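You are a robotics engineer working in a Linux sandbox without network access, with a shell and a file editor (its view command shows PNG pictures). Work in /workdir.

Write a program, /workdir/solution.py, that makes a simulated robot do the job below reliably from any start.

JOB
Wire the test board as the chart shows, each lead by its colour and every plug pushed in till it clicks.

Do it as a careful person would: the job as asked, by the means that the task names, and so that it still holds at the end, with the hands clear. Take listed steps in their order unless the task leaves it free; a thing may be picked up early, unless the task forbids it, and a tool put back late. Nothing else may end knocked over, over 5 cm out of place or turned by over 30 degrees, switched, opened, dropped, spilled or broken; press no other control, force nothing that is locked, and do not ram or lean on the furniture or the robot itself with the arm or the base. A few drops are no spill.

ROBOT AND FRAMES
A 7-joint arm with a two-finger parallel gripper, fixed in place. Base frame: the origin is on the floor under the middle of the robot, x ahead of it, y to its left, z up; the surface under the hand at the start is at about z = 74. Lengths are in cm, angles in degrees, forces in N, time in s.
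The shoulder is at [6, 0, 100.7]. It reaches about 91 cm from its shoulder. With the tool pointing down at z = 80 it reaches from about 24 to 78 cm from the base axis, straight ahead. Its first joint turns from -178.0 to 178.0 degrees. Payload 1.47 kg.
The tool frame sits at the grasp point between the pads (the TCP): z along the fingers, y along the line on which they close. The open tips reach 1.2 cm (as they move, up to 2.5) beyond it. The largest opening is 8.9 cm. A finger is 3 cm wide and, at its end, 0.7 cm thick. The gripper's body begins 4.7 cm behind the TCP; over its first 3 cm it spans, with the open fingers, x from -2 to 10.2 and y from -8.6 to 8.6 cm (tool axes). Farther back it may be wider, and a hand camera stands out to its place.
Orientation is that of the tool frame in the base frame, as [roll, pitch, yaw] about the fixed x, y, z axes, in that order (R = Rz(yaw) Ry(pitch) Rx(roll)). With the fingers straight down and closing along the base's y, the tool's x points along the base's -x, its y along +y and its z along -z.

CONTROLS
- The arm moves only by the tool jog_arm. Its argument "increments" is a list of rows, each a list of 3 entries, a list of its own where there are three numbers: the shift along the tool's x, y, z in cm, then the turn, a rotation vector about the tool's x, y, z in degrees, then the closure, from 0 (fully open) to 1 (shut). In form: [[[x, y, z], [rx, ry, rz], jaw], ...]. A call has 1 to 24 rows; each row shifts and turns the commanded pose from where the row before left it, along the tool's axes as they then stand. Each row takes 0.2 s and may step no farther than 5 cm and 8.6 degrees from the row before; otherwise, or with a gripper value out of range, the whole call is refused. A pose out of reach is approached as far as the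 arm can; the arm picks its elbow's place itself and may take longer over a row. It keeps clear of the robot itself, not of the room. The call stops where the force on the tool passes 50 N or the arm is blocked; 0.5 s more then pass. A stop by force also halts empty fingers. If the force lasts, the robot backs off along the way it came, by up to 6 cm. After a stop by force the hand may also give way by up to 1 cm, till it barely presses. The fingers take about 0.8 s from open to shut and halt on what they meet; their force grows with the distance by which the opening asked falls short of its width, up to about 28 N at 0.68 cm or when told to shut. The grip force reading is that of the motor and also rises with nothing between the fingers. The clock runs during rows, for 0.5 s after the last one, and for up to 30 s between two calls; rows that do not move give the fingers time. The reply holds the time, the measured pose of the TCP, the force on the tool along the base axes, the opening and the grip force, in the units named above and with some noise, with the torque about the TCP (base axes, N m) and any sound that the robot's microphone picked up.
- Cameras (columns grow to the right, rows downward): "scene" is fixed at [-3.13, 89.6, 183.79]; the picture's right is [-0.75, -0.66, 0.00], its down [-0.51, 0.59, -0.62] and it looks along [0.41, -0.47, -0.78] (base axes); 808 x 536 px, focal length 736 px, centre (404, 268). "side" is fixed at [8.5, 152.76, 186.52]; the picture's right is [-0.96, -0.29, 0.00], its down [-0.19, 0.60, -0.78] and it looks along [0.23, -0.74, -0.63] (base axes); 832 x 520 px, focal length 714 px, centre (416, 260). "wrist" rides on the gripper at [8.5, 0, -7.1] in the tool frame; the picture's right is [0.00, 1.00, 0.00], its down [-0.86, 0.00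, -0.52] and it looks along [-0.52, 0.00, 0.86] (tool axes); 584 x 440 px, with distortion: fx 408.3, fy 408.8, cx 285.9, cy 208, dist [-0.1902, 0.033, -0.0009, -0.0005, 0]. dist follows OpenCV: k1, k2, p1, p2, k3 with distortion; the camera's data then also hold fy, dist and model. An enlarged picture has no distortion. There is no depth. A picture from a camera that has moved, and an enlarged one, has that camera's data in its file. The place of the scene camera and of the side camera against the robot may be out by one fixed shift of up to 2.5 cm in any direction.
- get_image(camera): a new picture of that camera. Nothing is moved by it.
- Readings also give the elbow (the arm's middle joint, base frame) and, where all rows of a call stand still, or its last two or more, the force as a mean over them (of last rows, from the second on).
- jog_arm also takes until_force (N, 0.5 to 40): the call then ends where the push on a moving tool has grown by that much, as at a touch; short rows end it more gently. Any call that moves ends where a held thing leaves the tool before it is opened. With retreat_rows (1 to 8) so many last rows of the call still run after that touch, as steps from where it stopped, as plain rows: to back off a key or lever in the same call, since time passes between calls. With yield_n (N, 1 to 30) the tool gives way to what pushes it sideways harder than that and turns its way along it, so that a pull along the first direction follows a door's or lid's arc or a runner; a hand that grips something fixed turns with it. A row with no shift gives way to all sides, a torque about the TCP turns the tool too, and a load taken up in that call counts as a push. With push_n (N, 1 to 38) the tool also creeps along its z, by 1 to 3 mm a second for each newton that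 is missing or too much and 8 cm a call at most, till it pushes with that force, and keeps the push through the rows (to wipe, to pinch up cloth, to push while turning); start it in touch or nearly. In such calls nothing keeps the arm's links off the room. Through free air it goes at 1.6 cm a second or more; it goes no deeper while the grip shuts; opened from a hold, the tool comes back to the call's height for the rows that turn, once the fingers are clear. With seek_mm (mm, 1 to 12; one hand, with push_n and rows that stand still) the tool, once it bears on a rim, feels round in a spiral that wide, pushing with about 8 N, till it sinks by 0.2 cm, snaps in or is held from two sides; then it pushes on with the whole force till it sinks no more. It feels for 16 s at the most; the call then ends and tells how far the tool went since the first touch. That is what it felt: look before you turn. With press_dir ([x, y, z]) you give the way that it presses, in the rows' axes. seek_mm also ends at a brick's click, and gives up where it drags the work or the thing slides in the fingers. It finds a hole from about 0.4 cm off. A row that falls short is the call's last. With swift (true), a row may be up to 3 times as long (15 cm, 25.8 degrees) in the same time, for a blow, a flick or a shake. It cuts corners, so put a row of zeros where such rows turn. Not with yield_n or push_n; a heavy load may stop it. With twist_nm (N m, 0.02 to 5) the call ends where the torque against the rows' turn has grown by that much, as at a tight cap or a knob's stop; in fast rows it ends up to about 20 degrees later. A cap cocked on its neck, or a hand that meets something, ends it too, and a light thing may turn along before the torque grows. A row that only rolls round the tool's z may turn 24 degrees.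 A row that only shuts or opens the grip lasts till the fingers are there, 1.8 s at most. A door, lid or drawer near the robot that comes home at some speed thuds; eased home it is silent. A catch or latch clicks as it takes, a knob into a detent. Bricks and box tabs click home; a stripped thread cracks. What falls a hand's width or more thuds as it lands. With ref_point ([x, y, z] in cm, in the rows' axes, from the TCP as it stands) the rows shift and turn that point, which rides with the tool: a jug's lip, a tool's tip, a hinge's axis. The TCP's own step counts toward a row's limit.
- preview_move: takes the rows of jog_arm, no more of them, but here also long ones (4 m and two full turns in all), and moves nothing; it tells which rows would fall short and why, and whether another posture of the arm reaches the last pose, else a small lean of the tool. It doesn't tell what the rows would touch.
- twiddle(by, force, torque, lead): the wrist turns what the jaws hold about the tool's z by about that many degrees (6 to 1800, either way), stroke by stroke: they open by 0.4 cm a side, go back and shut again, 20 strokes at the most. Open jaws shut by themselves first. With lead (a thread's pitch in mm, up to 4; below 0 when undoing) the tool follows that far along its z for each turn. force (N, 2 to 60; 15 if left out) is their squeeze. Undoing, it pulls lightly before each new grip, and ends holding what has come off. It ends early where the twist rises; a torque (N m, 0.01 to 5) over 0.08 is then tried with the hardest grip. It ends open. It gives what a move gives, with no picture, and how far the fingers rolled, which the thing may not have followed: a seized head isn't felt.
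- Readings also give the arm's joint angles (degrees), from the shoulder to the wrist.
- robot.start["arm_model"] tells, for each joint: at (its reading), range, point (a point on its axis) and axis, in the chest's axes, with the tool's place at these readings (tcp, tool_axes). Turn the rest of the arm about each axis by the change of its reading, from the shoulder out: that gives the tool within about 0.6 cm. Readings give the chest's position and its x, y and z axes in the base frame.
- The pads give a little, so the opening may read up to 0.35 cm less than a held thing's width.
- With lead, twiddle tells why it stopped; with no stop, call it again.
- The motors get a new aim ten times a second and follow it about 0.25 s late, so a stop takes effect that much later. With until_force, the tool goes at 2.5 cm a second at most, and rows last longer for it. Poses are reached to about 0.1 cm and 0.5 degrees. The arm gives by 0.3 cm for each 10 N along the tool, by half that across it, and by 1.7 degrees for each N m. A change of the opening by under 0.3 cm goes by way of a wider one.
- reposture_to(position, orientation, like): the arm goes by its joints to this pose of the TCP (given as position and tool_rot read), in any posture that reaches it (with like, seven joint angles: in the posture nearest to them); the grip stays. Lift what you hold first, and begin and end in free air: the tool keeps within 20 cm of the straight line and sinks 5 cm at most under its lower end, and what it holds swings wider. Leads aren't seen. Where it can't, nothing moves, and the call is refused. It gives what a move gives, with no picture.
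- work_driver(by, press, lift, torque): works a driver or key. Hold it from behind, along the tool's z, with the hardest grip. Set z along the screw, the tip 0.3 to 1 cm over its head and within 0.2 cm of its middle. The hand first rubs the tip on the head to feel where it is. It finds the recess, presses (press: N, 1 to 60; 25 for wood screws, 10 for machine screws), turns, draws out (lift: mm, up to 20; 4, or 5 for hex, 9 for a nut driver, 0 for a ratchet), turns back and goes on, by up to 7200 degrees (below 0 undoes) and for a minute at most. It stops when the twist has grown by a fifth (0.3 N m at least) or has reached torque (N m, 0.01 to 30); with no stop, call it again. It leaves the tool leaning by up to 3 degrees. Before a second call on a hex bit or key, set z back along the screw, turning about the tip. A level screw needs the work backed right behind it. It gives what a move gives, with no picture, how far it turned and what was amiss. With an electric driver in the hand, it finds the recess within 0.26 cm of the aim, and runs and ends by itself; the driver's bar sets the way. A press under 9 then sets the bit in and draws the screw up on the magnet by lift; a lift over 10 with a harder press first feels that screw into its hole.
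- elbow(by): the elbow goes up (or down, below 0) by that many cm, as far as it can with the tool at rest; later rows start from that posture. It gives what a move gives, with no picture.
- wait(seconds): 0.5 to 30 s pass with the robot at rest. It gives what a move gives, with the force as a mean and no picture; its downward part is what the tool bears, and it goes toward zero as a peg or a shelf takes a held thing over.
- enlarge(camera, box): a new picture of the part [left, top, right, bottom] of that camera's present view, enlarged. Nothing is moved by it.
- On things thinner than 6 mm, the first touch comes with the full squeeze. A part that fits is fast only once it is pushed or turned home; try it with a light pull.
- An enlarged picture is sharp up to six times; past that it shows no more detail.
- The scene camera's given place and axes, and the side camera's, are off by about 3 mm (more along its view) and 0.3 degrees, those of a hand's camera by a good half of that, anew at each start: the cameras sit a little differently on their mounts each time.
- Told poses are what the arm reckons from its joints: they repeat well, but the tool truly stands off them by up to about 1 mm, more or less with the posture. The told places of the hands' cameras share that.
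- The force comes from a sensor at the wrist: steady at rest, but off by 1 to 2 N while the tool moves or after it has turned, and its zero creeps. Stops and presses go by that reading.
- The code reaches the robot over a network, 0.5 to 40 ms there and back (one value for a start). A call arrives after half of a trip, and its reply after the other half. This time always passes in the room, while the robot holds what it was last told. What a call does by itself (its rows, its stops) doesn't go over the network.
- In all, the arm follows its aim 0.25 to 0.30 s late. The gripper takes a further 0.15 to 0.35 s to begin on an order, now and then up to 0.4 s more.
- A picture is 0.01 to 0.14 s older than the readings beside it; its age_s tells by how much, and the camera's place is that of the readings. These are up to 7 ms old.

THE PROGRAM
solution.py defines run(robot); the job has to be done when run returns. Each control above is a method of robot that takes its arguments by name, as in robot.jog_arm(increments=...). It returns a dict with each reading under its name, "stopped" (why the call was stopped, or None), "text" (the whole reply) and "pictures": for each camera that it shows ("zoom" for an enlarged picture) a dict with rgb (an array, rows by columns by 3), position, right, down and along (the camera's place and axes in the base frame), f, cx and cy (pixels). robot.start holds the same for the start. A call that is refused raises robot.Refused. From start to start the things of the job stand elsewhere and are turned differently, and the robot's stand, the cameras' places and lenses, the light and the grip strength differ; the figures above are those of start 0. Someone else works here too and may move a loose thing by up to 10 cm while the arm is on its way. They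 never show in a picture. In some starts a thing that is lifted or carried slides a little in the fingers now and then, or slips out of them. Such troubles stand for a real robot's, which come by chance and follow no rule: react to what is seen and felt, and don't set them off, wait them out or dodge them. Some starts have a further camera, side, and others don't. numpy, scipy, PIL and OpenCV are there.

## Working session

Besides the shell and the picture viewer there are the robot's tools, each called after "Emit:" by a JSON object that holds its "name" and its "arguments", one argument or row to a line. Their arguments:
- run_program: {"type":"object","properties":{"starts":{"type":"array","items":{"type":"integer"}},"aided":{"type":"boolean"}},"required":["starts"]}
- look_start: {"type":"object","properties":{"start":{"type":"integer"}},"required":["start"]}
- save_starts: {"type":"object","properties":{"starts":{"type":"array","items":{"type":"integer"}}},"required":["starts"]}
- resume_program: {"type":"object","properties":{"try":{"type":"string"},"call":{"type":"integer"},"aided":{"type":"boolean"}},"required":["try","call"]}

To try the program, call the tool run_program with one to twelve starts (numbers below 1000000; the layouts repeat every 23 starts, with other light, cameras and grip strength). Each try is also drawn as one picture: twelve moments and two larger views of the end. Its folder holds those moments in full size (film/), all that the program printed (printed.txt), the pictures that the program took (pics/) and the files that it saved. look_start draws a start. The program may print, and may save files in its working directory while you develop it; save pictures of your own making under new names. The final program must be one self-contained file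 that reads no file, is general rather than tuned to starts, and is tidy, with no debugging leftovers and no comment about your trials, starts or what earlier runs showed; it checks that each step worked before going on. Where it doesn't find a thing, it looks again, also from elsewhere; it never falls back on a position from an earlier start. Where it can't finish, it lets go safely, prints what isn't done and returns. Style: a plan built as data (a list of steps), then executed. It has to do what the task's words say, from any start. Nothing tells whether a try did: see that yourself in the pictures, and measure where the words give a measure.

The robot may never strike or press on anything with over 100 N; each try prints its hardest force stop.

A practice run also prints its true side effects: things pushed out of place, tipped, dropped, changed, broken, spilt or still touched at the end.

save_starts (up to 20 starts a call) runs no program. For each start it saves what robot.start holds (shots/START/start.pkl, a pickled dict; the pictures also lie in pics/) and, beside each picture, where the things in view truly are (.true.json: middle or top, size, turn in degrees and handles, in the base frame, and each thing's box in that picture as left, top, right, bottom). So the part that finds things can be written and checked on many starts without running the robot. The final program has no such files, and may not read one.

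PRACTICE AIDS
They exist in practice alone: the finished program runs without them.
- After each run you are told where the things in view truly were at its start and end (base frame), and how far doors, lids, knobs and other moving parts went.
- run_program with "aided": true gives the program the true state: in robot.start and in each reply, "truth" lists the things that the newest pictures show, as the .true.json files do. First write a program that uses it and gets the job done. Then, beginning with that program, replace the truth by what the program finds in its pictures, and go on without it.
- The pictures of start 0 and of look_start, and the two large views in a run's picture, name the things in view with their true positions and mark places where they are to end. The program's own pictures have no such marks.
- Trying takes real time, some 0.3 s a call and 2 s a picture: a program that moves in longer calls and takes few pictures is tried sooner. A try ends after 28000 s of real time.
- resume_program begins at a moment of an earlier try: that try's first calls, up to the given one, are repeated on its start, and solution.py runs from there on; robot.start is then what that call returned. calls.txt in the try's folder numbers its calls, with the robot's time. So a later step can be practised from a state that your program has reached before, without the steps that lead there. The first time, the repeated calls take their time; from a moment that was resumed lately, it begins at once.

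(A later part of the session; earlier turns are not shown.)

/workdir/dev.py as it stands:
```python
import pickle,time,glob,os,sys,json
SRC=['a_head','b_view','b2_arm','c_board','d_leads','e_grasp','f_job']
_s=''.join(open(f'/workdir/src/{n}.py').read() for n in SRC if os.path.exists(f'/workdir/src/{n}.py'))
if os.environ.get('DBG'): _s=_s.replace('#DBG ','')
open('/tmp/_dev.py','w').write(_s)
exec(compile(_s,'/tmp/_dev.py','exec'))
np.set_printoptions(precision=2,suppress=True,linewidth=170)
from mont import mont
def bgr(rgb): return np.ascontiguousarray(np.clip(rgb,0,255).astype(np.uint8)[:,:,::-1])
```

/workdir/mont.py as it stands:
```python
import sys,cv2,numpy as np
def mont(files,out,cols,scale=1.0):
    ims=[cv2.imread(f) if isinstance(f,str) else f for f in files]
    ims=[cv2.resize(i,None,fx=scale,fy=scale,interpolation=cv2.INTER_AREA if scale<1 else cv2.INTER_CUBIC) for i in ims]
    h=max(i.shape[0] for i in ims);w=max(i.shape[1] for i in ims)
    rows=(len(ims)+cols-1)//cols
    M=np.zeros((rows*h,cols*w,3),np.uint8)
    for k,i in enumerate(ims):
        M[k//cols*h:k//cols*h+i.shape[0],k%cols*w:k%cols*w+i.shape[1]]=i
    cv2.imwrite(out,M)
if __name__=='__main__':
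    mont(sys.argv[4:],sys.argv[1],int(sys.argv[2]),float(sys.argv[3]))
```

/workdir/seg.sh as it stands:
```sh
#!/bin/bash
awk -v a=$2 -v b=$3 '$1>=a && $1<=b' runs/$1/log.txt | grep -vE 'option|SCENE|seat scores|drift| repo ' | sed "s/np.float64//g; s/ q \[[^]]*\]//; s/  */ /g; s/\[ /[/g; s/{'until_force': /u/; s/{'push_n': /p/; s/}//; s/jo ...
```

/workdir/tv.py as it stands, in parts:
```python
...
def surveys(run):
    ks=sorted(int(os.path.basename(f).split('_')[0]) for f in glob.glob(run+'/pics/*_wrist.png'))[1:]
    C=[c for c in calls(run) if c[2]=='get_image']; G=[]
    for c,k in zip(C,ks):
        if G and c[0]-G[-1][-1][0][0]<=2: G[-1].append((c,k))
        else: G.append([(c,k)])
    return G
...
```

Emit:
{"name": "run_program", "arguments": {
  "starts": [1188,1257,1050,1142,1027,1073,1119,1211,1096,1303,1004,1280],
  "aided": true
}}

```text
start 1188: the program crashed; ended at 381 s after 152 calls; force stops 0; side effects: none; picture: runs/029_start1188/film.png
truly, at the start (base frame, cm): yellow lead middle [52.4, 5.8, 74.6]; yellow plug middle [65.7, 21.2, 74.9], turned -47.0 degrees; yellow plug middle [38.5, -9.2, 74.7], turned 137.0 degrees; white lead middle [58.8, 12.6, 74.4]; white plug middle [73.0, 27.4, 74.7], turned 151.0 degrees; white plug middle [44.8, -2.2, 75.3], turned -17.0 degrees; red lead middle [56.8, 1.0, 74.5]; red plug middle [75.2, 8.7, 75.0], turned 109.0 degrees; red plug middle [43.0, -13.2, 74.7], turned -32.0 degrees; green lead middle [63.1, 5.7, 74.3]; green plug middle [76.3, 21.3, 74.7], turned -123.0 degrees; green plug middle [50.3, -10.3, 74.7], turned -156.0 degrees; blue lead middle [62.8, -1.2, 74.3]; blue plug middle [77.8, 12.8, 74.7], turned 43.0 degrees; blue plug middle [47.9, -15.2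, 74.7], turned -20.0 degrees; cool pack middle [36.6, -34.4, 74.8], turned -135.0 degrees
truly, at the end (base frame, cm): yellow lead middle [60.9, 5.1, 76.0]; yellow plug middle [75.7, 6.6, 78.0], turned -137.0 degrees; yellow plug middle [58.5, -9.5, 78.1], turned -37.0 degrees; white lead middle [51.9, -2.7, 76.3]; white plug middle [65.9, -2.6, 78.0], turned -125.0 degrees; white plug middle [49.8, -17.7, 78.0], turned 82.0 degrees; red lead middle [56.8, 1.0, 74.5]; red plug middle [75.2, 8.7, 75.0], turned 109.0 degrees; red plug middle [43.0, -13.2, 74.7], turned -32.0 degrees; green lead middle [63.1, 5.7, 74.3]; green plug middle [76.3, 21.3, 74.7], turned -123.0 degrees; green plug middle [50.3, -10.2, 74.7], turned -156.0 degrees; blue lead middle [62.8, -1.2, 74.3]; blue plug middle [77.8, 12.8, 74.7], turned 43.0 degrees; blue plug middle [47.9, -15.2, 74.7], turned -119.0 degrees; pan buffer middle [96.3, 34.5, 75.5], turned 135.0 degrees
experiment over

start 1257: the program crashed; ended at 359 s after 152 calls; force stops 0; side effects: none; picture: runs/029_start1257/film.png
truly, at the start (base frame, cm): yellow lead middle [52.4, 5.8, 74.6]; yellow plug middle [65.7, 21.2, 74.9], turned -47.0 degrees; yellow plug middle [38.5, -9.2, 74.7], turned 137.0 degrees; white lead middle [58.8, 12.6, 74.4]; white plug middle [73.0, 27.4, 74.7], turned 151.0 degrees; white plug middle [44.8, -2.2, 75.3], turned -17.0 degrees; red lead middle [56.8, 1.0, 74.5]; red plug middle [75.2, 8.7, 75.0], turned 109.0 degrees; red plug middle [43.0, -13.2, 74.7], turned -32.0 degrees; green lead middle [63.1, 5.7, 74.3]; green plug middle [76.3, 21.3, 74.7], turned -123.0 degrees; green plug middle [50.3, -10.3, 74.7], turned -156.0 degrees; blue lead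 middle [62.8, -1.2, 74.3]; blue plug middle [77.8, 12.8, 74.7], turned 43.0 degrees; blue plug middle [47.9, -15.2, 74.7], turned -20.0 degrees
truly, at the end (base frame, cm): yellow lead middle [60.9, 5.1, 76.0]; yellow plug middle [75.7, 6.7, 78.0], turned -173.0 degrees; yellow plug middle [58.5, -9.6, 78.0], turned 25.0 degrees; white lead middle [51.9, -2.6, 76.4]; white plug middle [65.9, -2.6, 78.0], turned -75.0 degrees; white plug middle [49.8, -17.7, 78.0], turned 67.0 degrees; red lead middle [56.8, 1.0, 74.5]; red plug middle [75.2, 8.7, 75.0], turned 109.0 degrees; red plug middle [43.0, -13.2, 74.7], turned -32.0 degrees; green lead middle [63.1, 5.7, 74.3]; green plug middle [76.3, 21.3, 74.7], turned -122.0 degrees; green plug middle [50.3, -10.3, 74.7], turned -156.0 degrees; blue lead middle [62.8, -1.2, 74.3]; blue plug middle [77.8, 12.8, 74.7], turned 44.0 degrees; blue plug middle [47.9, -15.2, 74.7], turned -33.0 degrees; pan buffer middle [96.3, 34.5, 75.5], turned 135.0 degrees
experiment over

start 1050: the program crashed; ended at 355 s after 152 calls; force stops 0; side effects: none; picture: runs/029_start1050/film.png
truly, at the start (base frame, cm): yellow lead middle [52.4, 5.8, 74.6]; yellow plug middle [65.7, 21.2, 74.9], turned -47.0 degrees; yellow plug middle [38.5, -9.2, 74.7], turned 137.0 degrees; white lead middle [58.8, 12.6, 74.4]; white plug middle [73.0, 27.4, 74.7], turned 151.0 degrees; white plug middle [44.8, -2.2, 75.3], turned -17.0 degrees; red lead middle [56.8, 1.0, 74.5]; red plug middle [75.2, 8.7, 75.0], turned 109.0 degrees; red plug middle [43.0, -13.2, 74.7], turned -32.0 degrees; green lead middle [63.1, 5.7, 74.3]; green plug middle [76.3, 21.3, 74.7], turned -123.0 degrees; green plug middle [50.3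, -10.3, 74.7], turned -156.0 degrees; blue lead middle [62.8, -1.2, 74.3]; blue plug middle [77.8, 12.8, 74.7], turned 43.0 degrees; blue plug middle [47.9, -15.2, 74.7], turned -20.0 degrees; test board middle [70.7, -5.6, 81.5], turned -137.0 degrees
truly, at the end (base frame, cm): yellow lead middle [60.8, 5.2, 76.0]; yellow plug middle [75.7, 6.7, 78.0], turned -140.0 degrees; yellow plug middle [58.5, -9.5, 77.9], turned 100.0 degrees; white lead middle [51.3, -3.6, 75.9]; white plug middle [65.9, -2.6, 78.0], turned -121.0 degrees; white plug middle [49.8, -17.8, 78.0], turned 55.0 degrees; red lead middle [56.2, 2.8, 74.5]; red plug middle [75.2, 8.7, 75.0], turned 108.0 degrees; red plug middle [42.5, -10.5, 74.7], turned -24.0 degrees; green lead middle [63.1, 5.7, 74.3]; green plug middle [76.3, 21.3, 74.7], turned -117.0 degrees; green plug middle [50.3, -10.2, 74.7], turned -47.0 degrees; blue lead middle [62.7, -1.1, 74.3]; blue plug middle [77.8, 12.8, 74.7], turned 43.0 degrees; blue plug middle [47.1, -14.3, 74.7], turned -6.0 degrees; pan buffer middle [96.3, 34.5, 75.5], turned 135.0 degrees
experiment over

start 1142: the program crashed; ended at 362 s after 151 calls; force stops 0; side effects: none; picture: runs/029_start1142/film.png
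truly, at the start (base frame, cm): yellow lead middle [52.4, 5.8, 74.6]; yellow plug middle [65.7, 21.2, 74.9], turned -47.0 degrees; yellow plug middle [38.5, -9.2, 74.7], turned 137.0 degrees; white lead middle [58.8, 12.6, 74.4]; white plug middle [73.0, 27.4, 74.7], turned 151.0 degrees; white plug middle [44.8, -2.2, 75.3], turned -17.0 degrees; red lead middle [56.8, 1.0, 74.5]; red plug middle [75.2, 8.7, 75.0], turned 109.0 degrees; red plug middle [43.0, -13.2, 74.7], turned -32.0 degrees; green lead middle [63.1, 5.7, 74.3]; green plug middle [76.3, 21.3, 74.7], turned -123.0 degrees; green plug middle [50.3, -10.3, 74.7], turned -156.0 degrees; blue lead middle [62.8, -1.2, 74.3]; blue plug middle [77.8, 12.8, 74.7], turned 43.0 degrees; blue plug middle [47.9, -15.2, 74.7], turned -20.0 degrees
truly, at the end (base frame, cm): yellow lead middle [60.8, 5.1, 76.2]; yellow plug middle [75.7, 6.6, 78.0], turned -23.0 degrees; yellow plug middle [58.5, -9.5, 78.1], turned 10.0 degrees; white lead middle [51.4, -3.5, 75.8]; white plug middle [65.9, -2.6, 78.0], turned -132.0 degrees; white plug middle [49.8, -17.8, 78.0], turned 66.0 degrees; red lead middle [56.8, 1.0, 74.5]; red plug middle [75.2, 8.7, 75.0], turned 109.0 degrees; red plug middle [43.0, -13.1, 74.7], turned -35.0 degrees; green lead middle [63.1, 5.7, 74.3]; green plug middle [76.3, 21.3, 74.7], turned -124.0 degrees; green plug middle [50.3, -10.3, 74.7], turned -156.0 degrees; blue lead middle [62.8, -1.2, 74.3]; blue plug middle [77.8, 12.8, 74.7], turned 44.0 degrees; blue plug middle [47.7, -15.0, 74.7], turned -77.0 degrees; pan buffer middle [96.3, 34.5, 75.5], turned 135.0 degrees
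experiment over

start 1027: the program crashed; ended at 368 s after 153 calls; force stops 0; side effects: none; picture: runs/029_start1027/film.png
truly, at the start (base frame, cm): yellow lead middle [52.4, 5.8, 74.6]; yellow plug middle [65.7, 21.2, 74.9], turned -47.0 degrees; yellow plug middle [38.5, -9.2, 74.7], turned 137.0 degrees; white lead middle [58.8, 12.6, 74.4]; white plug middle [73.0, 27.4, 74.7], turned 151.0 degrees; white plug middle [44.8, -2.2, 75.3], turned -17.0 degrees; red lead middle [56.8, 1.0, 74.5]; red plug middle [75.2, 8.7, 75.0], turned 109.0 degrees; red plug middle [43.0, -13.2, 74.7], turned -32.0 degrees; green lead middle [63.1, 5.7, 74.3]; green plug middle [76.3, 21.3, 74.7], turned -123.0 degrees; green plug middle [50.3, -10.3, 74.7], turned -156.0 degrees; blue lead middle [62.8, -1.2, 74.3]; blue plug middle [77.8, 12.8, 74.7], turned 43.0 degrees; blue plug middle [47.9, -15.2, 74.7], turned -20.0 degrees
truly, at the end (base frame, cm): yellow lead middle [64.0, 5.5, 76.5]; yellow plug middle [75.7, 6.7, 78.0], turned 43.0 degrees; yellow plug middle [58.6, -9.5, 78.0], turned 58.0 degrees; white lead middle [51.4, -3.4, 76.0]; white plug middle [65.9, -2.6, 78.0], turned -117.0 degrees; white plug middle [49.8, -17.8, 78.0], turned 54.0 degrees; red lead middle [56.8, 1.0, 74.5]; red plug middle [75.2, 8.7, 75.0], turned 108.0 degrees; red plug middle [43.0, -13.2, 74.7], turned -37.0 degrees; green lead middle [63.1, 5.7, 74.3]; green plug middle [76.3, 21.3, 74.7], turned -146.0 degrees; green plug middle [50.3, -10.3, 74.7], turned -146.0 degrees; blue lead middle [62.8, -1.2, 74.3]; blue plug middle [77.8, 12.8, 74.7], turned 43.0 degrees; blue plug middle [47.9, -15.2, 74.7], turned -20.0 degrees; cool pack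 middle [36.6, -34.4, 74.8], turned -135.0 degrees
experiment over

start 1073: the program crashed; ended at 392 s after 157 calls; force stops 0; side effects: none; picture: runs/029_start1073/film.png
truly, at the start (base frame, cm): yellow lead middle [52.4, 5.8, 74.6]; yellow plug middle [65.7, 21.2, 74.9], turned -47.0 degrees; yellow plug middle [38.5, -9.2, 74.7], turned 137.0 degrees; white lead middle [58.8, 12.6, 74.4]; white plug middle [73.0, 27.4, 74.7], turned 151.0 degrees; white plug middle [44.8, -2.2, 75.3], turned -17.0 degrees; red lead middle [56.8, 1.0, 74.5]; red plug middle [75.2, 8.7, 75.0], turned 109.0 degrees; red plug middle [43.0, -13.2, 74.7], turned -32.0 degrees; green lead middle [63.1, 5.7, 74.3]; green plug middle [76.3, 21.3, 74.7], turned -123.0 degrees; green plug middle [50.3, -10.3, 74.7], turned -156.0 degrees; blue lead middle [62.8, -1.2, 74.3]; blue plug middle [77.8, 12.8, 74.7], turned 43.0 degrees; blue plug middle [47.9, -15.2, 74.7], turned -20.0 degrees
truly, at the end (base frame, cm): yellow lead middle [66.0, 4.1, 76.6]; yellow plug middle [75.7, 6.6, 78.0], turned 44.0 degrees; yellow plug middle [58.6, -9.4, 78.0], turned -143.0 degrees; white lead middle [51.4, -3.4, 75.9]; white plug middle [65.9, -2.6, 78.0], turned -135.0 degrees; white plug middle [49.8, -17.8, 78.0], turned 16.0 degrees; red lead middle [56.7, 1.3, 74.5]; red plug middle [75.8, 7.9, 74.7], turned -160.0 degrees; red plug middle [40.6, -10.2, 74.7], turned 175.0 degrees; green lead middle [63.1, 5.7, 74.3]; green plug middle [76.3, 21.3, 74.7], turned -117.0 degrees; green plug middle [50.2, -10.2, 74.7], turned -129.0 degrees; blue lead middle [62.8, -1.2, 74.3]; blue plug middle [77.8, 12.7, 74.7], turned 160.0 degrees; blue plug middle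 [47.3, -14.5, 74.7], turned -100.0 degrees; pan buffer middle [96.3, 34.5, 75.5], turned 135.0 degrees
experiment over

start 1119: the program crashed; ended at 484 s after 197 calls; force stops 0; side effects: none; picture: runs/029_start1119/film.png
truly, at the start (base frame, cm): yellow lead middle [52.4, 5.8, 74.6]; yellow plug middle [65.7, 21.2, 74.9], turned -47.0 degrees; yellow plug middle [38.5, -9.2, 74.7], turned 137.0 degrees; white lead middle [58.8, 12.6, 74.4]; white plug middle [73.0, 27.4, 74.7], turned 151.0 degrees; white plug middle [44.8, -2.2, 75.3], turned -17.0 degrees; red lead middle [56.8, 1.0, 74.5]; red plug middle [75.2, 8.7, 75.0], turned 109.0 degrees; red plug middle [43.0, -13.2, 74.7], turned -32.0 degrees; green lead middle [63.1, 5.7, 74.3]; green plug middle [76.3, 21.3, 74.7], turned -123.0 degrees; green plug middle [50.3, -10.3, 74.7], turned -156.0 degrees; blue lead middle [62.8, -1.2, 74.3]; blue plug middle [77.8, 12.8, 74.7], turned 43.0 degrees; blue plug middle [47.9, -15.2, 74.7], turned -20.0 degrees; cool pack middle [36.6, -34.4, 74.8], turned -135.0 degrees
truly, at the end (base frame, cm): yellow lead middle [61.8, 0.8, 76.7]; yellow plug middle [58.7, -9.8, 78.0], turned -123.0 degrees; yellow plug middle [75.7, 6.5, 78.0], turned 31.0 degrees; white lead middle [52.0, -5.1, 77.9]; white plug middle [66.0, -2.8, 78.0], turned 38.0 degrees; white plug middle [50.1, -18.0, 78.0], turned 65.0 degrees; red lead middle [56.9, 0.7, 74.5]; red plug middle [75.2, 8.7, 75.0], turned 109.0 degrees; red plug middle [42.6, -13.2, 74.7], turned -40.0 degrees; green lead middle [63.1, 5.6, 74.3]; green plug middle [76.3, 21.3, 74.7], turned -91.0 degrees; green plug middle [50.3, -10.3, 74.7], turned -85.0 degrees;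 blue lead middle [62.8, -1.2, 74.3]; blue plug middle [77.8, 12.8, 74.7], turned 43.0 degrees; blue plug middle [47.9, -15.2, 74.7], turned -20.0 degrees; pan buffer middle [96.3, 34.5, 75.5], turned 135.0 degrees
Starting over with the yellow lead: the fingers met something beside the plug
experiment over

start 1211: the program crashed; ended at 375 s after 150 calls; force stops 0; side effects: none; picture: runs/029_start1211/film.png
truly, at the start (base frame, cm): yellow lead middle [52.4, 5.8, 74.6]; yellow plug middle [65.7, 21.2, 74.9], turned -47.0 degrees; yellow plug middle [38.5, -9.2, 74.7], turned 137.0 degrees; white lead middle [58.8, 12.6, 74.4]; white plug middle [73.0, 27.4, 74.7], turned 151.0 degrees; white plug middle [44.8, -2.2, 75.3], turned -17.0 degrees; red lead middle [56.8, 1.0, 74.5]; red plug middle [75.2, 8.7, 75.0], turned 109.0 degrees; red plug middle [43.0, -13.2, 74.7], turned -32.0 degrees; green lead middle [63.1, 5.7, 74.3]; green plug middle [76.3, 21.3, 74.7], turned -123.0 degrees; green plug middle [50.3, -10.3, 74.7], turned -156.0 degrees; blue lead middle [62.8, -1.2, 74.3]; blue plug middle [77.8, 12.8, 74.7], turned 43.0 degrees; blue plug middle [47.9, -15.2, 74.7], turned -20.0 degrees; cool pack middle [36.6, -34.4, 74.8], turned -135.0 degrees
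truly, at the end (base frame, cm): yellow lead middle [61.0, 5.4, 76.0]; yellow plug middle [58.5, -9.5, 78.0], turned 36.0 degrees; yellow plug middle [75.7, 6.6, 78.0], turned 56.0 degrees; white lead middle [50.5, -5.8, 77.9]; white plug middle [65.8, -2.6, 78.0], turned 55.0 degrees; white plug middle [49.8, -17.8, 78.0], turned 44.0 degrees; red lead middle [56.8, 1.0, 74.5]; red plug middle [75.2, 8.7, 75.0], turned 108.0 degrees; red plug middle [43.0, -13.2, 74.7], turned -34.0 degrees; green lead middle [63.1, 5.7, 74.3]; green plug middle [76.3, 21.3, 74.7], turned -124.0 degrees; green plug middle [50.3, -10.3, 74.7], turned -154.0 degrees; blue lead middle [62.8, -1.2, 74.3]; blue plug middle [77.8, 12.8, 74.7], turned 43.0 degrees; blue plug middle [47.9, -15.2, 74.7], turned -20.0 degrees; pan buffer middle [96.3, 34.5, 75.5], turned 135.0 degrees
experiment over

start 1096: the program crashed; ended at 355 s after 150 calls; force stops 0; side effects: none; picture: runs/029_start1096/film.png
truly, at the start (base frame, cm): yellow lead middle [52.4, 5.8, 74.6]; yellow plug middle [65.7, 21.2, 74.9], turned -47.0 degrees; yellow plug middle [38.5, -9.2, 74.7], turned 137.0 degrees; white lead middle [58.8, 12.6, 74.4]; white plug middle [73.0, 27.4, 74.7], turned 151.0 degrees; white plug middle [44.8, -2.2, 75.3], turned -17.0 degrees; red lead middle [56.8, 1.0, 74.5]; red plug middle [75.2, 8.7, 75.0], turned 109.0 degrees; red plug middle [43.0, -13.2, 74.7], turned -32.0 degrees; green lead middle [63.1, 5.7, 74.3]; green plug middle [76.3, 21.3, 74.7], turned -123.0 degrees; green plug middle [50.3, -10.3, 74.7], turned -156.0 degrees; blue lead middle [62.8, -1.2, 74.3]; blue plug middle [77.8, 12.8, 74.7], turned 43.0 degrees; blue plug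 middle [47.9, -15.2, 74.7], turned -20.0 degrees; cool pack middle [36.6, -34.4, 74.8], turned -135.0 degrees
truly, at the end (base frame, cm): yellow lead middle [60.3, 4.9, 76.6]; yellow plug middle [75.7, 6.6, 78.0], turned -31.0 degrees; yellow plug middle [58.5, -9.5, 78.0], turned -22.0 degrees; white lead middle [51.8, -3.3, 75.8]; white plug middle [49.8, -17.8, 78.0], turned -158.0 degrees; white plug middle [65.9, -2.6, 78.0], turned -66.0 degrees; red lead middle [56.2, 2.6, 74.5]; red plug middle [75.2, 8.7, 75.0], turned 108.0 degrees; red plug middle [42.7, -10.8, 74.7], turned -22.0 degrees; green lead middle [63.1, 5.7, 74.3]; green plug middle [76.3, 21.3, 74.7], turned -122.0 degrees; green plug middle [50.2, -10.2, 74.7], turned -45.0 degrees; blue lead middle [62.7, -1.1, 74.3]; blue plug middle [77.8, 12.8, 74.7], turned 43.0 degrees; blue plug middle [47.2, -14.4, 74.7], turned -40.0 degrees; pan buffer middle [96.3, 34.5, 75.5], turned 135.0 degrees
experiment over

start 1303: the program crashed; ended at 350 s after 150 calls; force stops 0; side effects: none; picture: runs/029_start1303/film.png
truly, at the start (base frame, cm): yellow lead middle [52.4, 5.8, 74.6]; yellow plug middle [65.7, 21.2, 74.9], turned -47.0 degrees; yellow plug middle [38.5, -9.2, 74.7], turned 137.0 degrees; white lead middle [58.8, 12.6, 74.4]; white plug middle [73.0, 27.4, 74.7], turned 151.0 degrees; white plug middle [44.8, -2.2, 75.3], turned -17.0 degrees; red lead middle [56.8, 1.0, 74.5]; red plug middle [75.2, 8.7, 75.0], turned 109.0 degrees; red plug middle [43.0, -13.2, 74.7], turned -32.0 degrees; green lead middle [63.1, 5.7, 74.3]; green plug middle [76.3, 21.3, 74.7], turned -123.0 degrees; green plug middle [50.3, -10.3, 74.7], turned -156.0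 degrees; blue lead middle [62.8, -1.2, 74.3]; blue plug middle [77.8, 12.8, 74.7], turned 43.0 degrees; blue plug middle [47.9, -15.2, 74.7], turned -20.0 degrees; cool pack middle [36.6, -34.4, 74.8], turned -135.0 degrees
truly, at the end (base frame, cm): yellow lead middle [60.3, 4.9, 76.5]; yellow plug middle [75.6, 6.6, 78.0], turned -111.0 degrees; yellow plug middle [58.6, -9.5, 78.0], turned 39.0 degrees; white lead middle [51.5, -3.4, 75.9]; white plug middle [49.8, -17.8, 78.0], turned 19.0 degrees; white plug middle [65.9, -2.6, 78.0], turned 53.0 degrees; red lead middle [56.8, 1.0, 74.5]; red plug middle [75.2, 8.7, 75.0], turned 108.0 degrees; red plug middle [43.0, -13.2, 74.7], turned -35.0 degrees; green lead middle [63.1, 5.7, 74.3]; green plug middle [76.3, 21.3, 74.7], turned -126.0 degrees; green plug middle [50.3, -10.3, 74.7], turned -179.0 degrees; blue lead middle [62.8, -1.2, 74.3]; blue plug middle [77.8, 12.8, 74.7], turned 43.0 degrees; blue plug middle [47.9, -15.2, 74.7], turned -20.0 degrees; pan buffer middle [96.3, 34.5, 75.5], turned 135.0 degrees
experiment over

start 1004: the program crashed; ended at 580 s after 234 calls; force stops 0; side effects: none; picture: runs/029_start1004/film.png
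truly, at the start (base frame, cm): yellow lead middle [52.4, 5.8, 74.6]; yellow plug middle [65.7, 21.2, 74.9], turned -47.0 degrees; yellow plug middle [38.5, -9.2, 74.7], turned 137.0 degrees; white lead middle [58.8, 12.6, 74.4]; white plug middle [73.0, 27.4, 74.7], turned 151.0 degrees; white plug middle [44.8, -2.2, 75.3], turned -17.0 degrees; red lead middle [56.8, 1.0, 74.5]; red plug middle [75.2, 8.7, 75.0], turned 109.0 degrees; red plug middle [43.0, -13.2, 74.7], turned -32.0 degrees; green lead middle [63.1, 5.7, 74.3]; green plug middle [76.3, 21.3, 74.7], turned -123.0 degrees; green plug middle [50.3, -10.3, 74.7], turned -156.0 degrees; blue lead middle [62.8, -1.2, 74.3]; blue plug middle [77.8, 12.8, 74.7], turned 43.0 degrees; blue plug middle [47.9, -15.2, 74.7], turned -20.0 degrees
truly, at the end (base frame, cm): yellow lead middle [60.8, 4.5, 76.4]; yellow plug middle [58.5, -9.6, 78.0], turned 45.0 degrees; yellow plug middle [75.7, 6.6, 78.0], turned 46.0 degrees; white lead middle [51.2, -3.6, 76.3]; white plug middle [49.8, -17.7, 77.9], turned 43.0 degrees; white plug middle [65.8, -2.6, 78.0], turned -135.0 degrees; red lead middle [56.8, 1.0, 74.5]; red plug middle [75.2, 8.7, 75.0], turned 109.0 degrees; red plug middle [43.0, -13.2, 74.7], turned -32.0 degrees; green lead middle [63.1, 5.7, 74.3]; green plug middle [76.3, 21.3, 74.7], turned -126.0 degrees; green plug middle [50.6, -10.5, 74.7], turned 179.0 degrees; blue lead middle [62.8, -1.2, 74.3]; blue plug middle [77.8, 12.8, 74.7], turned 44.0 degrees; blue plug middle [47.9, -15.2, 74.7], turned 7.0 degrees; pan buffer middle [96.3, 34.5, 75.5], turned 135.0 degrees
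Starting over with the white lead: the fingers met something beside the plug
experiment over

start 1280: the program crashed; ended at 650 s after 268 calls; force stops 0; side effects: none; picture: runs/029_start1280/film.png
truly, at the start (base frame, cm): yellow lead middle [52.4, 5.8, 74.6]; yellow plug middle [65.7, 21.2, 74.9], turned -47.0 degrees; yellow plug middle [38.5, -9.2, 74.7], turned 137.0 degrees; white lead middle [58.8, 12.6, 74.4]; white plug middle [73.0, 27.4, 74.7], turned 151.0 degrees; white plug middle [44.8, -2.2, 75.3], turned -17.0 degrees; red lead middle [56.8, 1.0, 74.5]; red plug middle [75.2, 8.7, 75.0], turned 109.0 degrees; red plug middle [43.0, -13.2, 74.7], turned -32.0 degrees; green lead middle [63.1, 5.7, 74.3]; green plug middle [76.3, 21.3, 74.7], turned -123.0 degrees; green plug middle [50.3, -10.3, 74.7], turned -156.0 degrees; blue lead middle [62.8, -1.2, 74.3]; blue plug middle [77.8, 12.8, 74.7], turned 43.0 degrees; blue plug middle [47.9, -15.2, 74.7], turned -20.0 degrees; test board middle [70.7, -5.6, 81.5], turned -137.0 degrees
truly, at the end (base frame, cm): yellow lead middle [63.8, 14.2, 76.8]; yellow plug middle [64.7, 11.0, 74.7], turned 173.0 degrees; yellow plug middle [57.1, 4.2, 75.2], turned 36.0 degrees; white lead middle [54.1, 17.5, 66.7]; white plug middle [52.1, 20.3, 48.3], turned -133.0 degrees; white plug middle [59.2, 7.3, 75.3], turned -162.0 degrees; red lead middle [56.5, 1.0, 74.5]; red plug middle [75.2, 8.3, 74.7], turned -164.0 degrees; red plug middle [42.1, -12.2, 74.7], turned 128.0 degrees; green lead middle [55.3, -1.7, 75.9]; green plug middle [62.6, -5.7, 78.0], turned -143.0 degrees; green plug middle [54.2, -13.7, 78.0], turned 38.0 degrees; blue lead middle [61.7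, -0.1, 74.3]; blue plug middle [77.6, 12.7, 74.7], turned -180.0 degrees; blue plug middle [44.7, -11.6, 74.7], turned -4.0 degrees; pan buffer middle [96.3, 34.5, 75.5], turned 135.0 degrees
truly, parts that move: white mailer left inner wall turns from 90 (shut) to 0 (open) degrees: -0 at the start, -0 to -0 on the way, -0 at the end
Starting over with the yellow lead: the lead caught on something
Starting over with the white lead: the plug slipped out
experiment over
```

```bash
cd /workdir && for s in 1188 1257 1050 1142 1027 1073 1119 1211 1096 1303 1004 1280; do echo == $s $(grep -m1 STRATEGY runs/029_start$s/log.txt | cut -c1-34); grep -E 'MOVE|TROUBLE|SNAG| pushed' runs/029_start$s/log.txt | grep -v "pushed 3.0.*snap" | sed 's/ o [0-9].*//' | cut -c1-100; done; F=""; for s in 1188 1050 1027 1119 1096 1004 1280; do F="$F $(ls runs/029_start$s/scene_*.jpg | sort -t_ -k3 -n | sed -n 2,4p)"; done;  python3 mont.py v/m.jpg 3 0.55 $F $(ls runs/029_start1280/scene_*.jpg | sort -t_ -k3 -n | sed -n 5,7p)
```

```text
== 1188 23 t32 STRATEGY white -1 1 {'yello
23 t32 MOVE white [-16.21 -16.52   1.23] LAMP None cost 0.07
52 t110 MOVE yellow [-17.98   0.08   0.7 ] A [-15.5 -21.   46. ] cost 0.19
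94 t242 MOVE white [-19.01   8.66   0.69] D None cost 0.03
123 t311 MOVE yellow [-16.84 -19.41   0.7 ] VALVES None cost 0.03
== 1257 22 t34 STRATEGY white -1 1 {'yello
22 t34 MOVE white [-16.28 -16.58   1.03] LAMP None cost 0.03
51 t99 MOVE yellow [-18.15   0.06   0.7 ] A [-15.5 -21.   46. ] cost 1.46
94 t229 MOVE white [-18.44   9.34   0.69] D None cost 0.03
123 t293 MOVE yellow [-17.8  -18.48   0.7 ] VALVES None cost 0.03
== 1050 22 t32 STRATEGY yellow 1 1 {'yello
22 t32 MOVE yellow [-19.    14.71   0.7 ] A None cost 0.04
51 t94 MOVE white [-18.77  27.9    0.7 ] D [-13.  -31.5  46. ] cost 0.03
94 t230 MOVE white [ -9.2  -34.54   0.7 ] LAMP None cost 0.03
123 t296 MOVE yellow [-18.16 -16.56   0.7 ] VALVES None cost 0.04
== 1142 22 t34 STRATEGY yellow 1 1 {'yello
22 t34 MOVE yellow [-19.04  14.79   0.7 ] A None cost 0.61
51 t100 MOVE white [-18.8   28.18   0.7 ] D [-13.  -31.5  46. ] cost 0.03
94 t235 MOVE white [ -7.44 -35.25   0.71] LAMP None cost 0.03
122 t295 MOVE yellow [-16.5  -15.68   0.7 ] VALVES None cost 1.64
== 1027 22 t36 STRATEGY yellow -1 1 {'yell
22 t36 MOVE yellow [-15.62 -25.88   0.7 ] VALVES None cost 0.03
51 t103 MOVE white [-18.74  28.12   0.7 ] D [-13.  -31.5  46. ] cost 0.03
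95 t234 MOVE white [-12.09 -33.97   0.7 ] LAMP None cost 0.03
123 t302 MOVE yellow [-22.5  -12.48   0.7 ] A None cost 0.03
== 1073 22 t35 STRATEGY yellow -1 1 {'yell
22 t35 MOVE yellow [-15.59 -26.     0.71] VALVES None cost 0.03
52 t112 MOVE white [-18.96  28.93   0.7 ] D [-13.  -31.5  46. ] cost 0.03
97 t254 MOVE yellow [-21.46 -14.16   0.7 ] A None cost 0.03
127 t330 MOVE white [ -7.6  -34.74   0.71] LAMP None cost 0.03
== 1119 22 t30 STRATEGY white -1 -1 {'yell
22 t30 MOVE white [-16.26 -16.49   1.43] LAMP None cost 0.12
37 t92 pushed 3.0 [-0.25 -0.12 -0.03] [] roll -0
42 t108 pushed 10.0 [-0.23 -0.02  0.24] [] roll -0
47 t118 pushed -5.0 [ 0.54 -0.1  -0.04] ['snap'] roll -0
70 t143 MOVE yellow [ -4.47 -37.26   0.7 ] A [-15.5 -21.   46. ] cost 0.03
110 t264 MOVE white [-13.83 -12.48   0.7 ] D None cost 4.78
139 t336 MOVE yellow [-13.33 -10.92   1.55] VALVES None cost 2.11
147 t363 TROUBLE the fingers met something beside the plug
162 t387 MOVE yellow [-13.78 -11.42   1.48] VALVES None cost 2.42
178 t448 pushed 3.0 [-0.8  -0.16  0.56] [] roll -0
183 t468 pushed 10.0 [ 0.11 -0.04  1.03] ['snap'] roll -0
== 1211 23 t35 STRATEGY white -1 -1 {'yell
23 t35 MOVE white [-16.28 -16.52   1.12] LAMP None cost 0.07
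52 t113 MOVE yellow [ -5.91 -37.37   0.7 ] A [-15.5 -21.   46. ] cost 0.03
92 t233 MOVE yellow [-16.54 -17.94   0.7 ] VALVES None cost 1.99
121 t304 MOVE white [-17.2   -6.01   0.69] D None cost 0.03
== 1096 25 t37 STRATEGY yellow 1 -1 {'yell
25 t37 MOVE yellow [-18.98  14.74   0.82] A None cost 0.16
54 t104 MOVE white [-16.69 -11.88   0.7 ] D [-13.  -31.5  46. ] cost 2.63
93 t220 MOVE white [-10.33 -34.26   0.7 ] LAMP None cost 0.03
121 t286 MOVE yellow [-13.63 -21.47   0.7 ] VALVES None cost 3.45
== 1303 23 t32 STRATEGY yellow 1 -1 {'yell
23 t32 MOVE yellow [-18.94  14.79   0.7 ] A None cost 0.29
52 t94 MOVE white [-16.61 -11.55   0.7 ] D [-13.  -31.5  46. ] cost 1.71
92 t216 MOVE white [-15.45 -33.96   0.7 ] LAMP None cost 0.03
120 t285 MOVE yellow [-12.94 -22.6    0.69] VALVES None cost 2.30
== 1004 24 t39 STRATEGY yellow -1 -1 {'yel
24 t39 MOVE yellow [-15.61 -26.05   0.7 ] VALVES None cost 0.03
53 t111 MOVE white [-11.04 -12.1    0.69] D [-13.  -31.5  46. ] cost 5.85
60 t137 TROUBLE the fingers met something beside the plug
74 t157 MOVE white [-17.09  27.05   0.7 ] LAMP [-8.   9.4 46. ] cost 0.03
129 t303 MOVE white [-16.32  -0.95   0.69] D None cost 0.03
162 t389 MOVE yellow [ -1.5  -11.6    3.95] A [-10.5 -18.   46. ] cost 0.15
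206 t508 MOVE yellow [-15.24 -14.01   1.12] VALVES None cost 2.54
== 1280 22 t35 STRATEGY yellow -1 -1 {'yel
22 t35 MOVE yellow [-15.49 -26.     0.7 ] VALVES None cost 0.03
51 t100 MOVE white [-18.33 -12.52   0.7 ] D [-13.  -31.5  46. ] cost 0.03
92 t221 MOVE yellow [-12.04 -23.71   0.7 ] A None cost 0.73
105 t267 SNAG
107 t273 TROUBLE the lead caught on something
144 t340 MOVE white [-1.5  -1.5   3.95] D [-13.  -31.5  46. ] cost 0.15
156 t387 TROUBLE the plug slipped out
179 t429 MOVE green [ -6.64 -18.1    0.7 ] DOOR None cost 1.37
211 t510 MOVE green [-10.69  17.26   0.7 ] E None cost 0.53
244 t589 MOVE blue [ -4.74 -23.27   0.7 ] None None cost 3.60
```

View /workdir/v/m.jpg

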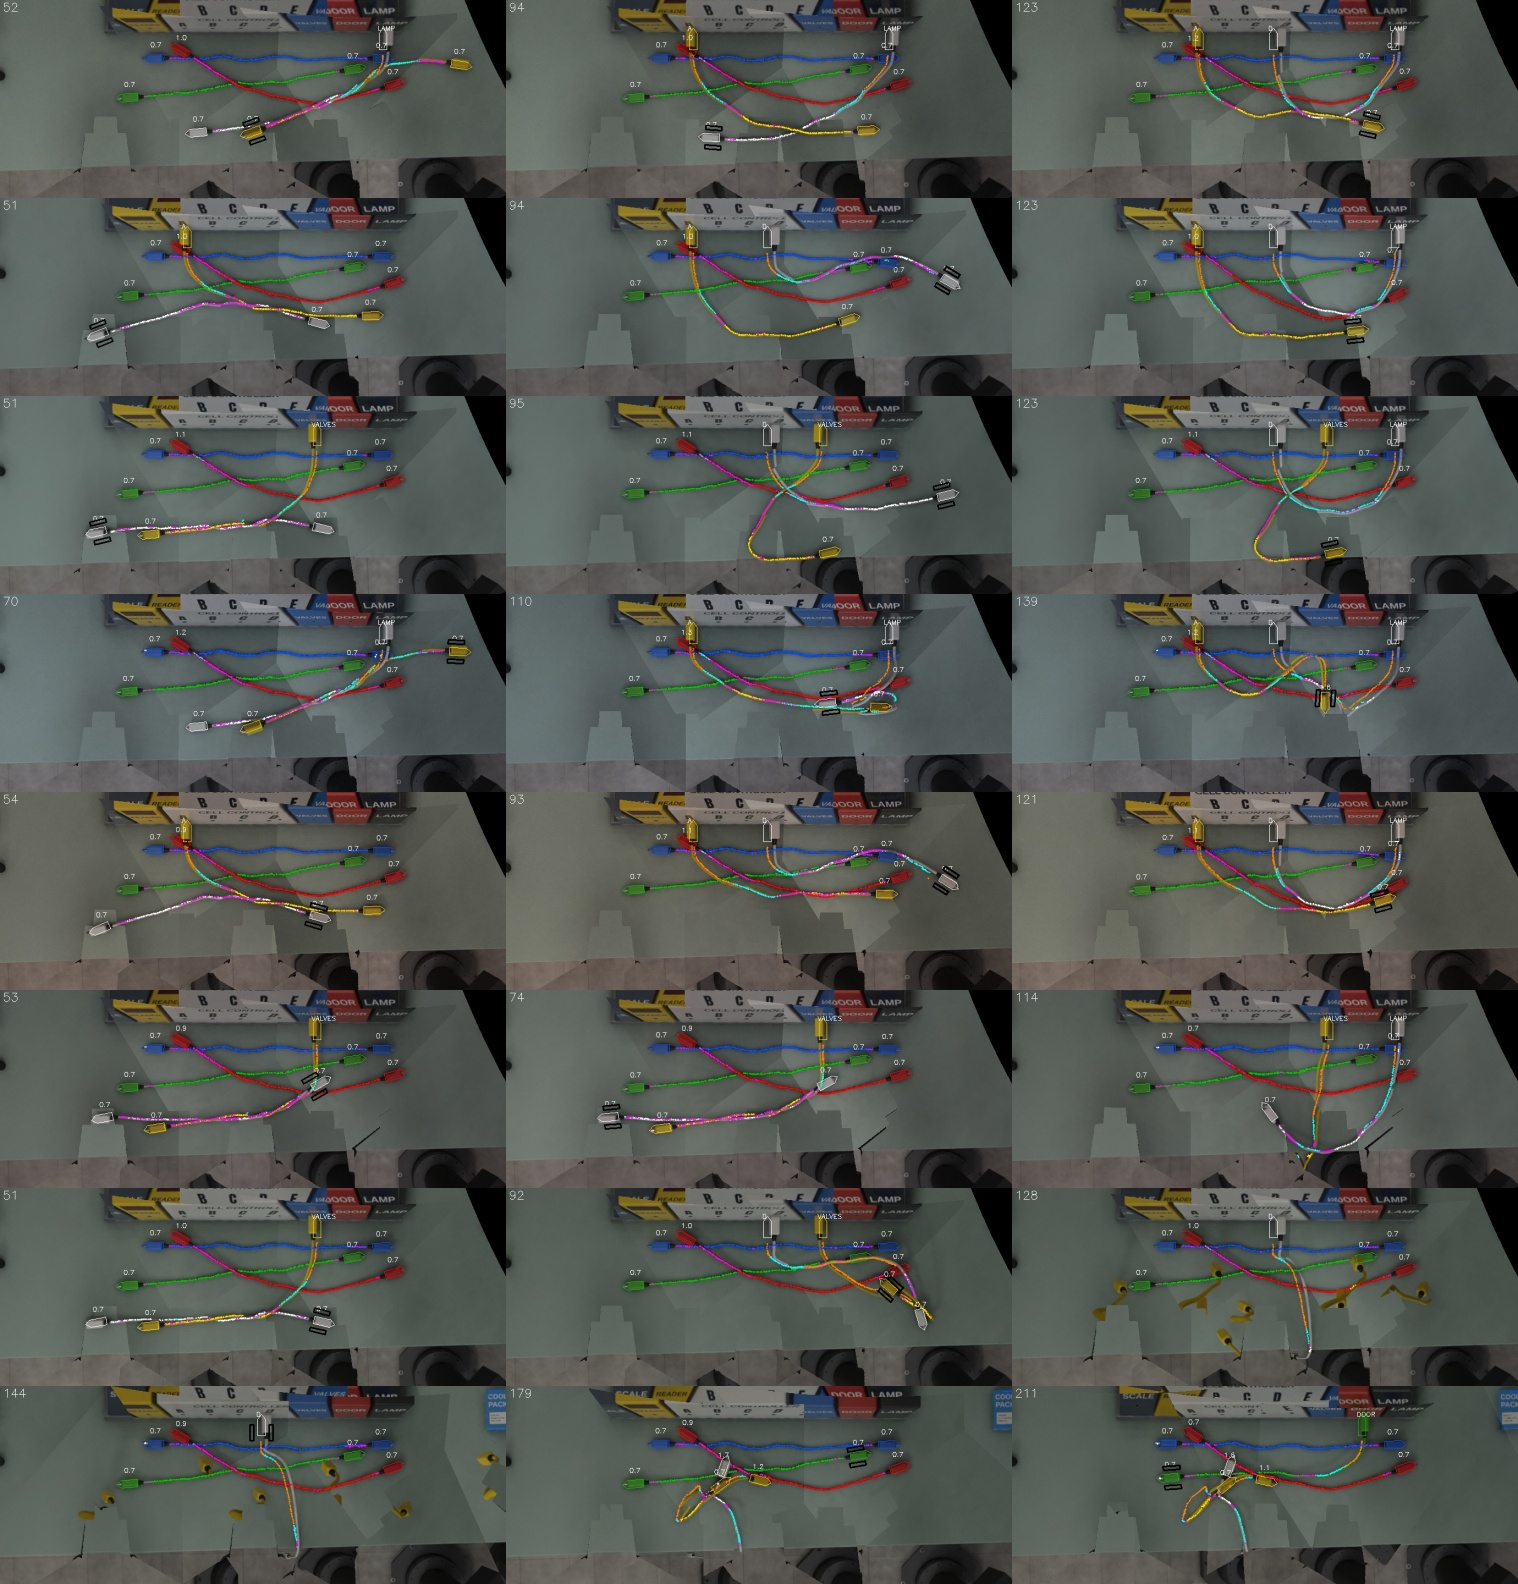

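```bash
cd /workdir && ./seg.sh 029_start1280 92 130 150 | cut -c1-170; ls runs/029_start1280/pics | grep png | sed -n 25,50p | tr '\n' ' '; python3 - <<'E'
from tv import *
run='runs/029_start1280'
for g in surveys(run):
    if 118<=g[-1][0][0]<=146: print(g)
g=[g for g in surveys(run) if g[-1][0][0]==128][0]
import os
os.system('python3 mont.py v/m.jpg 3 0.8 '+' '.join(f'{run}/pics/{k:03d}_wrist.png' for _,k in g[:3]))
E
```

```text
92 t221 seen 2 clicked 2 empty [] pops 0 unseen { cpu 67.0
92 t221 STRATEGY yellow -1 -1 {'yellow': 'white', 'white': 'yellow'
92 t221 MOVE yellow [-12.04 -23.71 0.7 ] A None cost 0.73 o 2.1 slide 0.0 tool [-12.76 -24.3 2.77] lean 12 roll 0 held [0.48 0.15 2.22] cpu 67.4
94 t243 . 5 [-13.21 -24.82 7.62] F [0.0, -0.1, -0.3] o 2.08 
95 t244 . 3 [-13.26 -24.94 6.29] F [0.0, 0.0, 0.1] o 2.08 
96 t244 FIT near yellow shift [0. 0.1 -0.02] turn [-0.01 0. 0.32] support 0 1.3129324281252293
97 t245 . 2 [-13.07 -24.59 4.71] F [0.0, -0.4, 0.2] o 2.08 
98 t247 . 8 u3.0 [-12.87 -24.15 2.7 ] F [-0.1, -0.1, -0.2] o 2.08 
99 t248 . 1 [-12.87 -24.16 2.71] F [0.2, 0.0, -0.1] o 1.4 
100 t248 TRUE in hand yellow [-0.06 0.22 -0.1 ] 90 [1.4, 1.4, 5.0] o 1.4
101 t252 . 13 u6.0 [-14.17 -25.63 8.47] F [0.1, 0.0, -0.7] o 1.4 
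102 t257 . 24 u6.0 [-11.74 -14.4 8.5 ] F [-0.6, 0.0, -0.2] o 1.4 
103 t263 . 24 u6.0 [-9.24 -3.1 8.48] F [-0.9, -1.6, -0.3] o 1.4 
104 t265 . 24 u6.0 [-8.34 -0.74 8.27] F [-1.8, -2.3, -0.4] o 1.4 sr 8 F
105 t267 . 6 u6.0 [-7.98 -3.08 7.92] F [0.4, 0.1, -0.4] o 1.4 
105 t267 SNAG
106 t271 . 24 u6.0 [-7.79 -0.27 7.73] F [-2.0, -2.8, -0.2] o 1.4 sr 9 F
107 t273 . 5 u6.0 [-7.44 -2.54 7.52] F [0.0, 0.4, -0.3] o 1.4 
107 t273 TROUBLE the lead caught on something
108 t274 . 2 u6.0 [-7.97 -2.58 7.61] F [-0.2, 0.1, -0.3] o 1.4 
109 t274 . 1 u6.0 [-8.05 -2.53 7.51] F [-0.2, -0.1, -0.4] o 1.4 
110 t278 . 13 u3.0 [-8.04 -2.53 3.11] F [-0.2, -0.7, 1.7] o 1.4 sr 13 F
111 t279 . 1 [-8.07 -2.53 3.14] F [-0.8, 0.0, 0.7] o 2.48 
112 t281 . 8 u4.0 [-8.7 -2.82 6.54] F [-0.2, 0.1, -0.4] o 2.48 
113 t285 . 24 u4.0 [-8.64 -2.95 13.11] F [-1.0, -2.0, -2.4] o 2.48 sr 16 F
114 t286 . 5 u6.0 [-8.25 -4.08 11.73] F [0.2, -0.3, -0.3] o 2.48 
115 t289 . 15 u4.0 [-8.13 -4.19 15.03] F [-0.7, -1.7, -2.6] o 2.48 sr 9 F
116 t290 . 5 u6.0 [-7.77 -5.1 13.37] F [0.1, -0.1, -0.3] o 2.48 
117 t293 . 12 u4.0 [-7.79 -5.13 19.08] F [-0.2, -0.1, -0.9] o 2.48 pop 
118 t295 . 1 [-7.79 -5.13 19.05] F [0.1, 0.4, -0.3] o 0.0 
128 t305 seen 1 clicked 2 empty ['VALVES'] pops 1 unseen {'yellow': 1, 'white': 1 cpu 84.6
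129 t320 . 1 [-19.82 26.9 21.03] F [0.3, 0.0, -0.4] o 0.0 
104_wrist.png 107_wrist.png 109_wrist.png 111_wrist.png 113_wrist.png 118_zoom.png 122_zoom.png 145_wrist.png 147_wrist.png 150_wrist.png 152_wrist.png 154_wrist.png 158_wrist.png 160_wrist.png 162_wrist.png 164_wrist.png 166_wrist.png 168_wrist.png 172_wrist.png 177_zoom.png 181_zoom.png 198_wrist.png 200_wrist.png 202_wrist.png 204_wrist.png 206_wrist.png [((120, 297.6, 'get_image'), 145), ((122, 299.9, 'get_image'), 147), ((124, 301.7, 'get_image'), 150), ((126, 303.1, 'get_image'), 152), ((128, 305.2, 'get_image'), 154)]
[((131, 325.5, 'get_image'), 158), ((133, 327.4, 'get_image'), 160), ((135, 330.0, 'get_image'), 162), ((137, 331.6, 'get_image'), 164), ((139, 333.6, 'get_image'), 166), ((141, 336.1, 'get_image'), 168), ((143, 340.2, 'get_image'), 172)]
```

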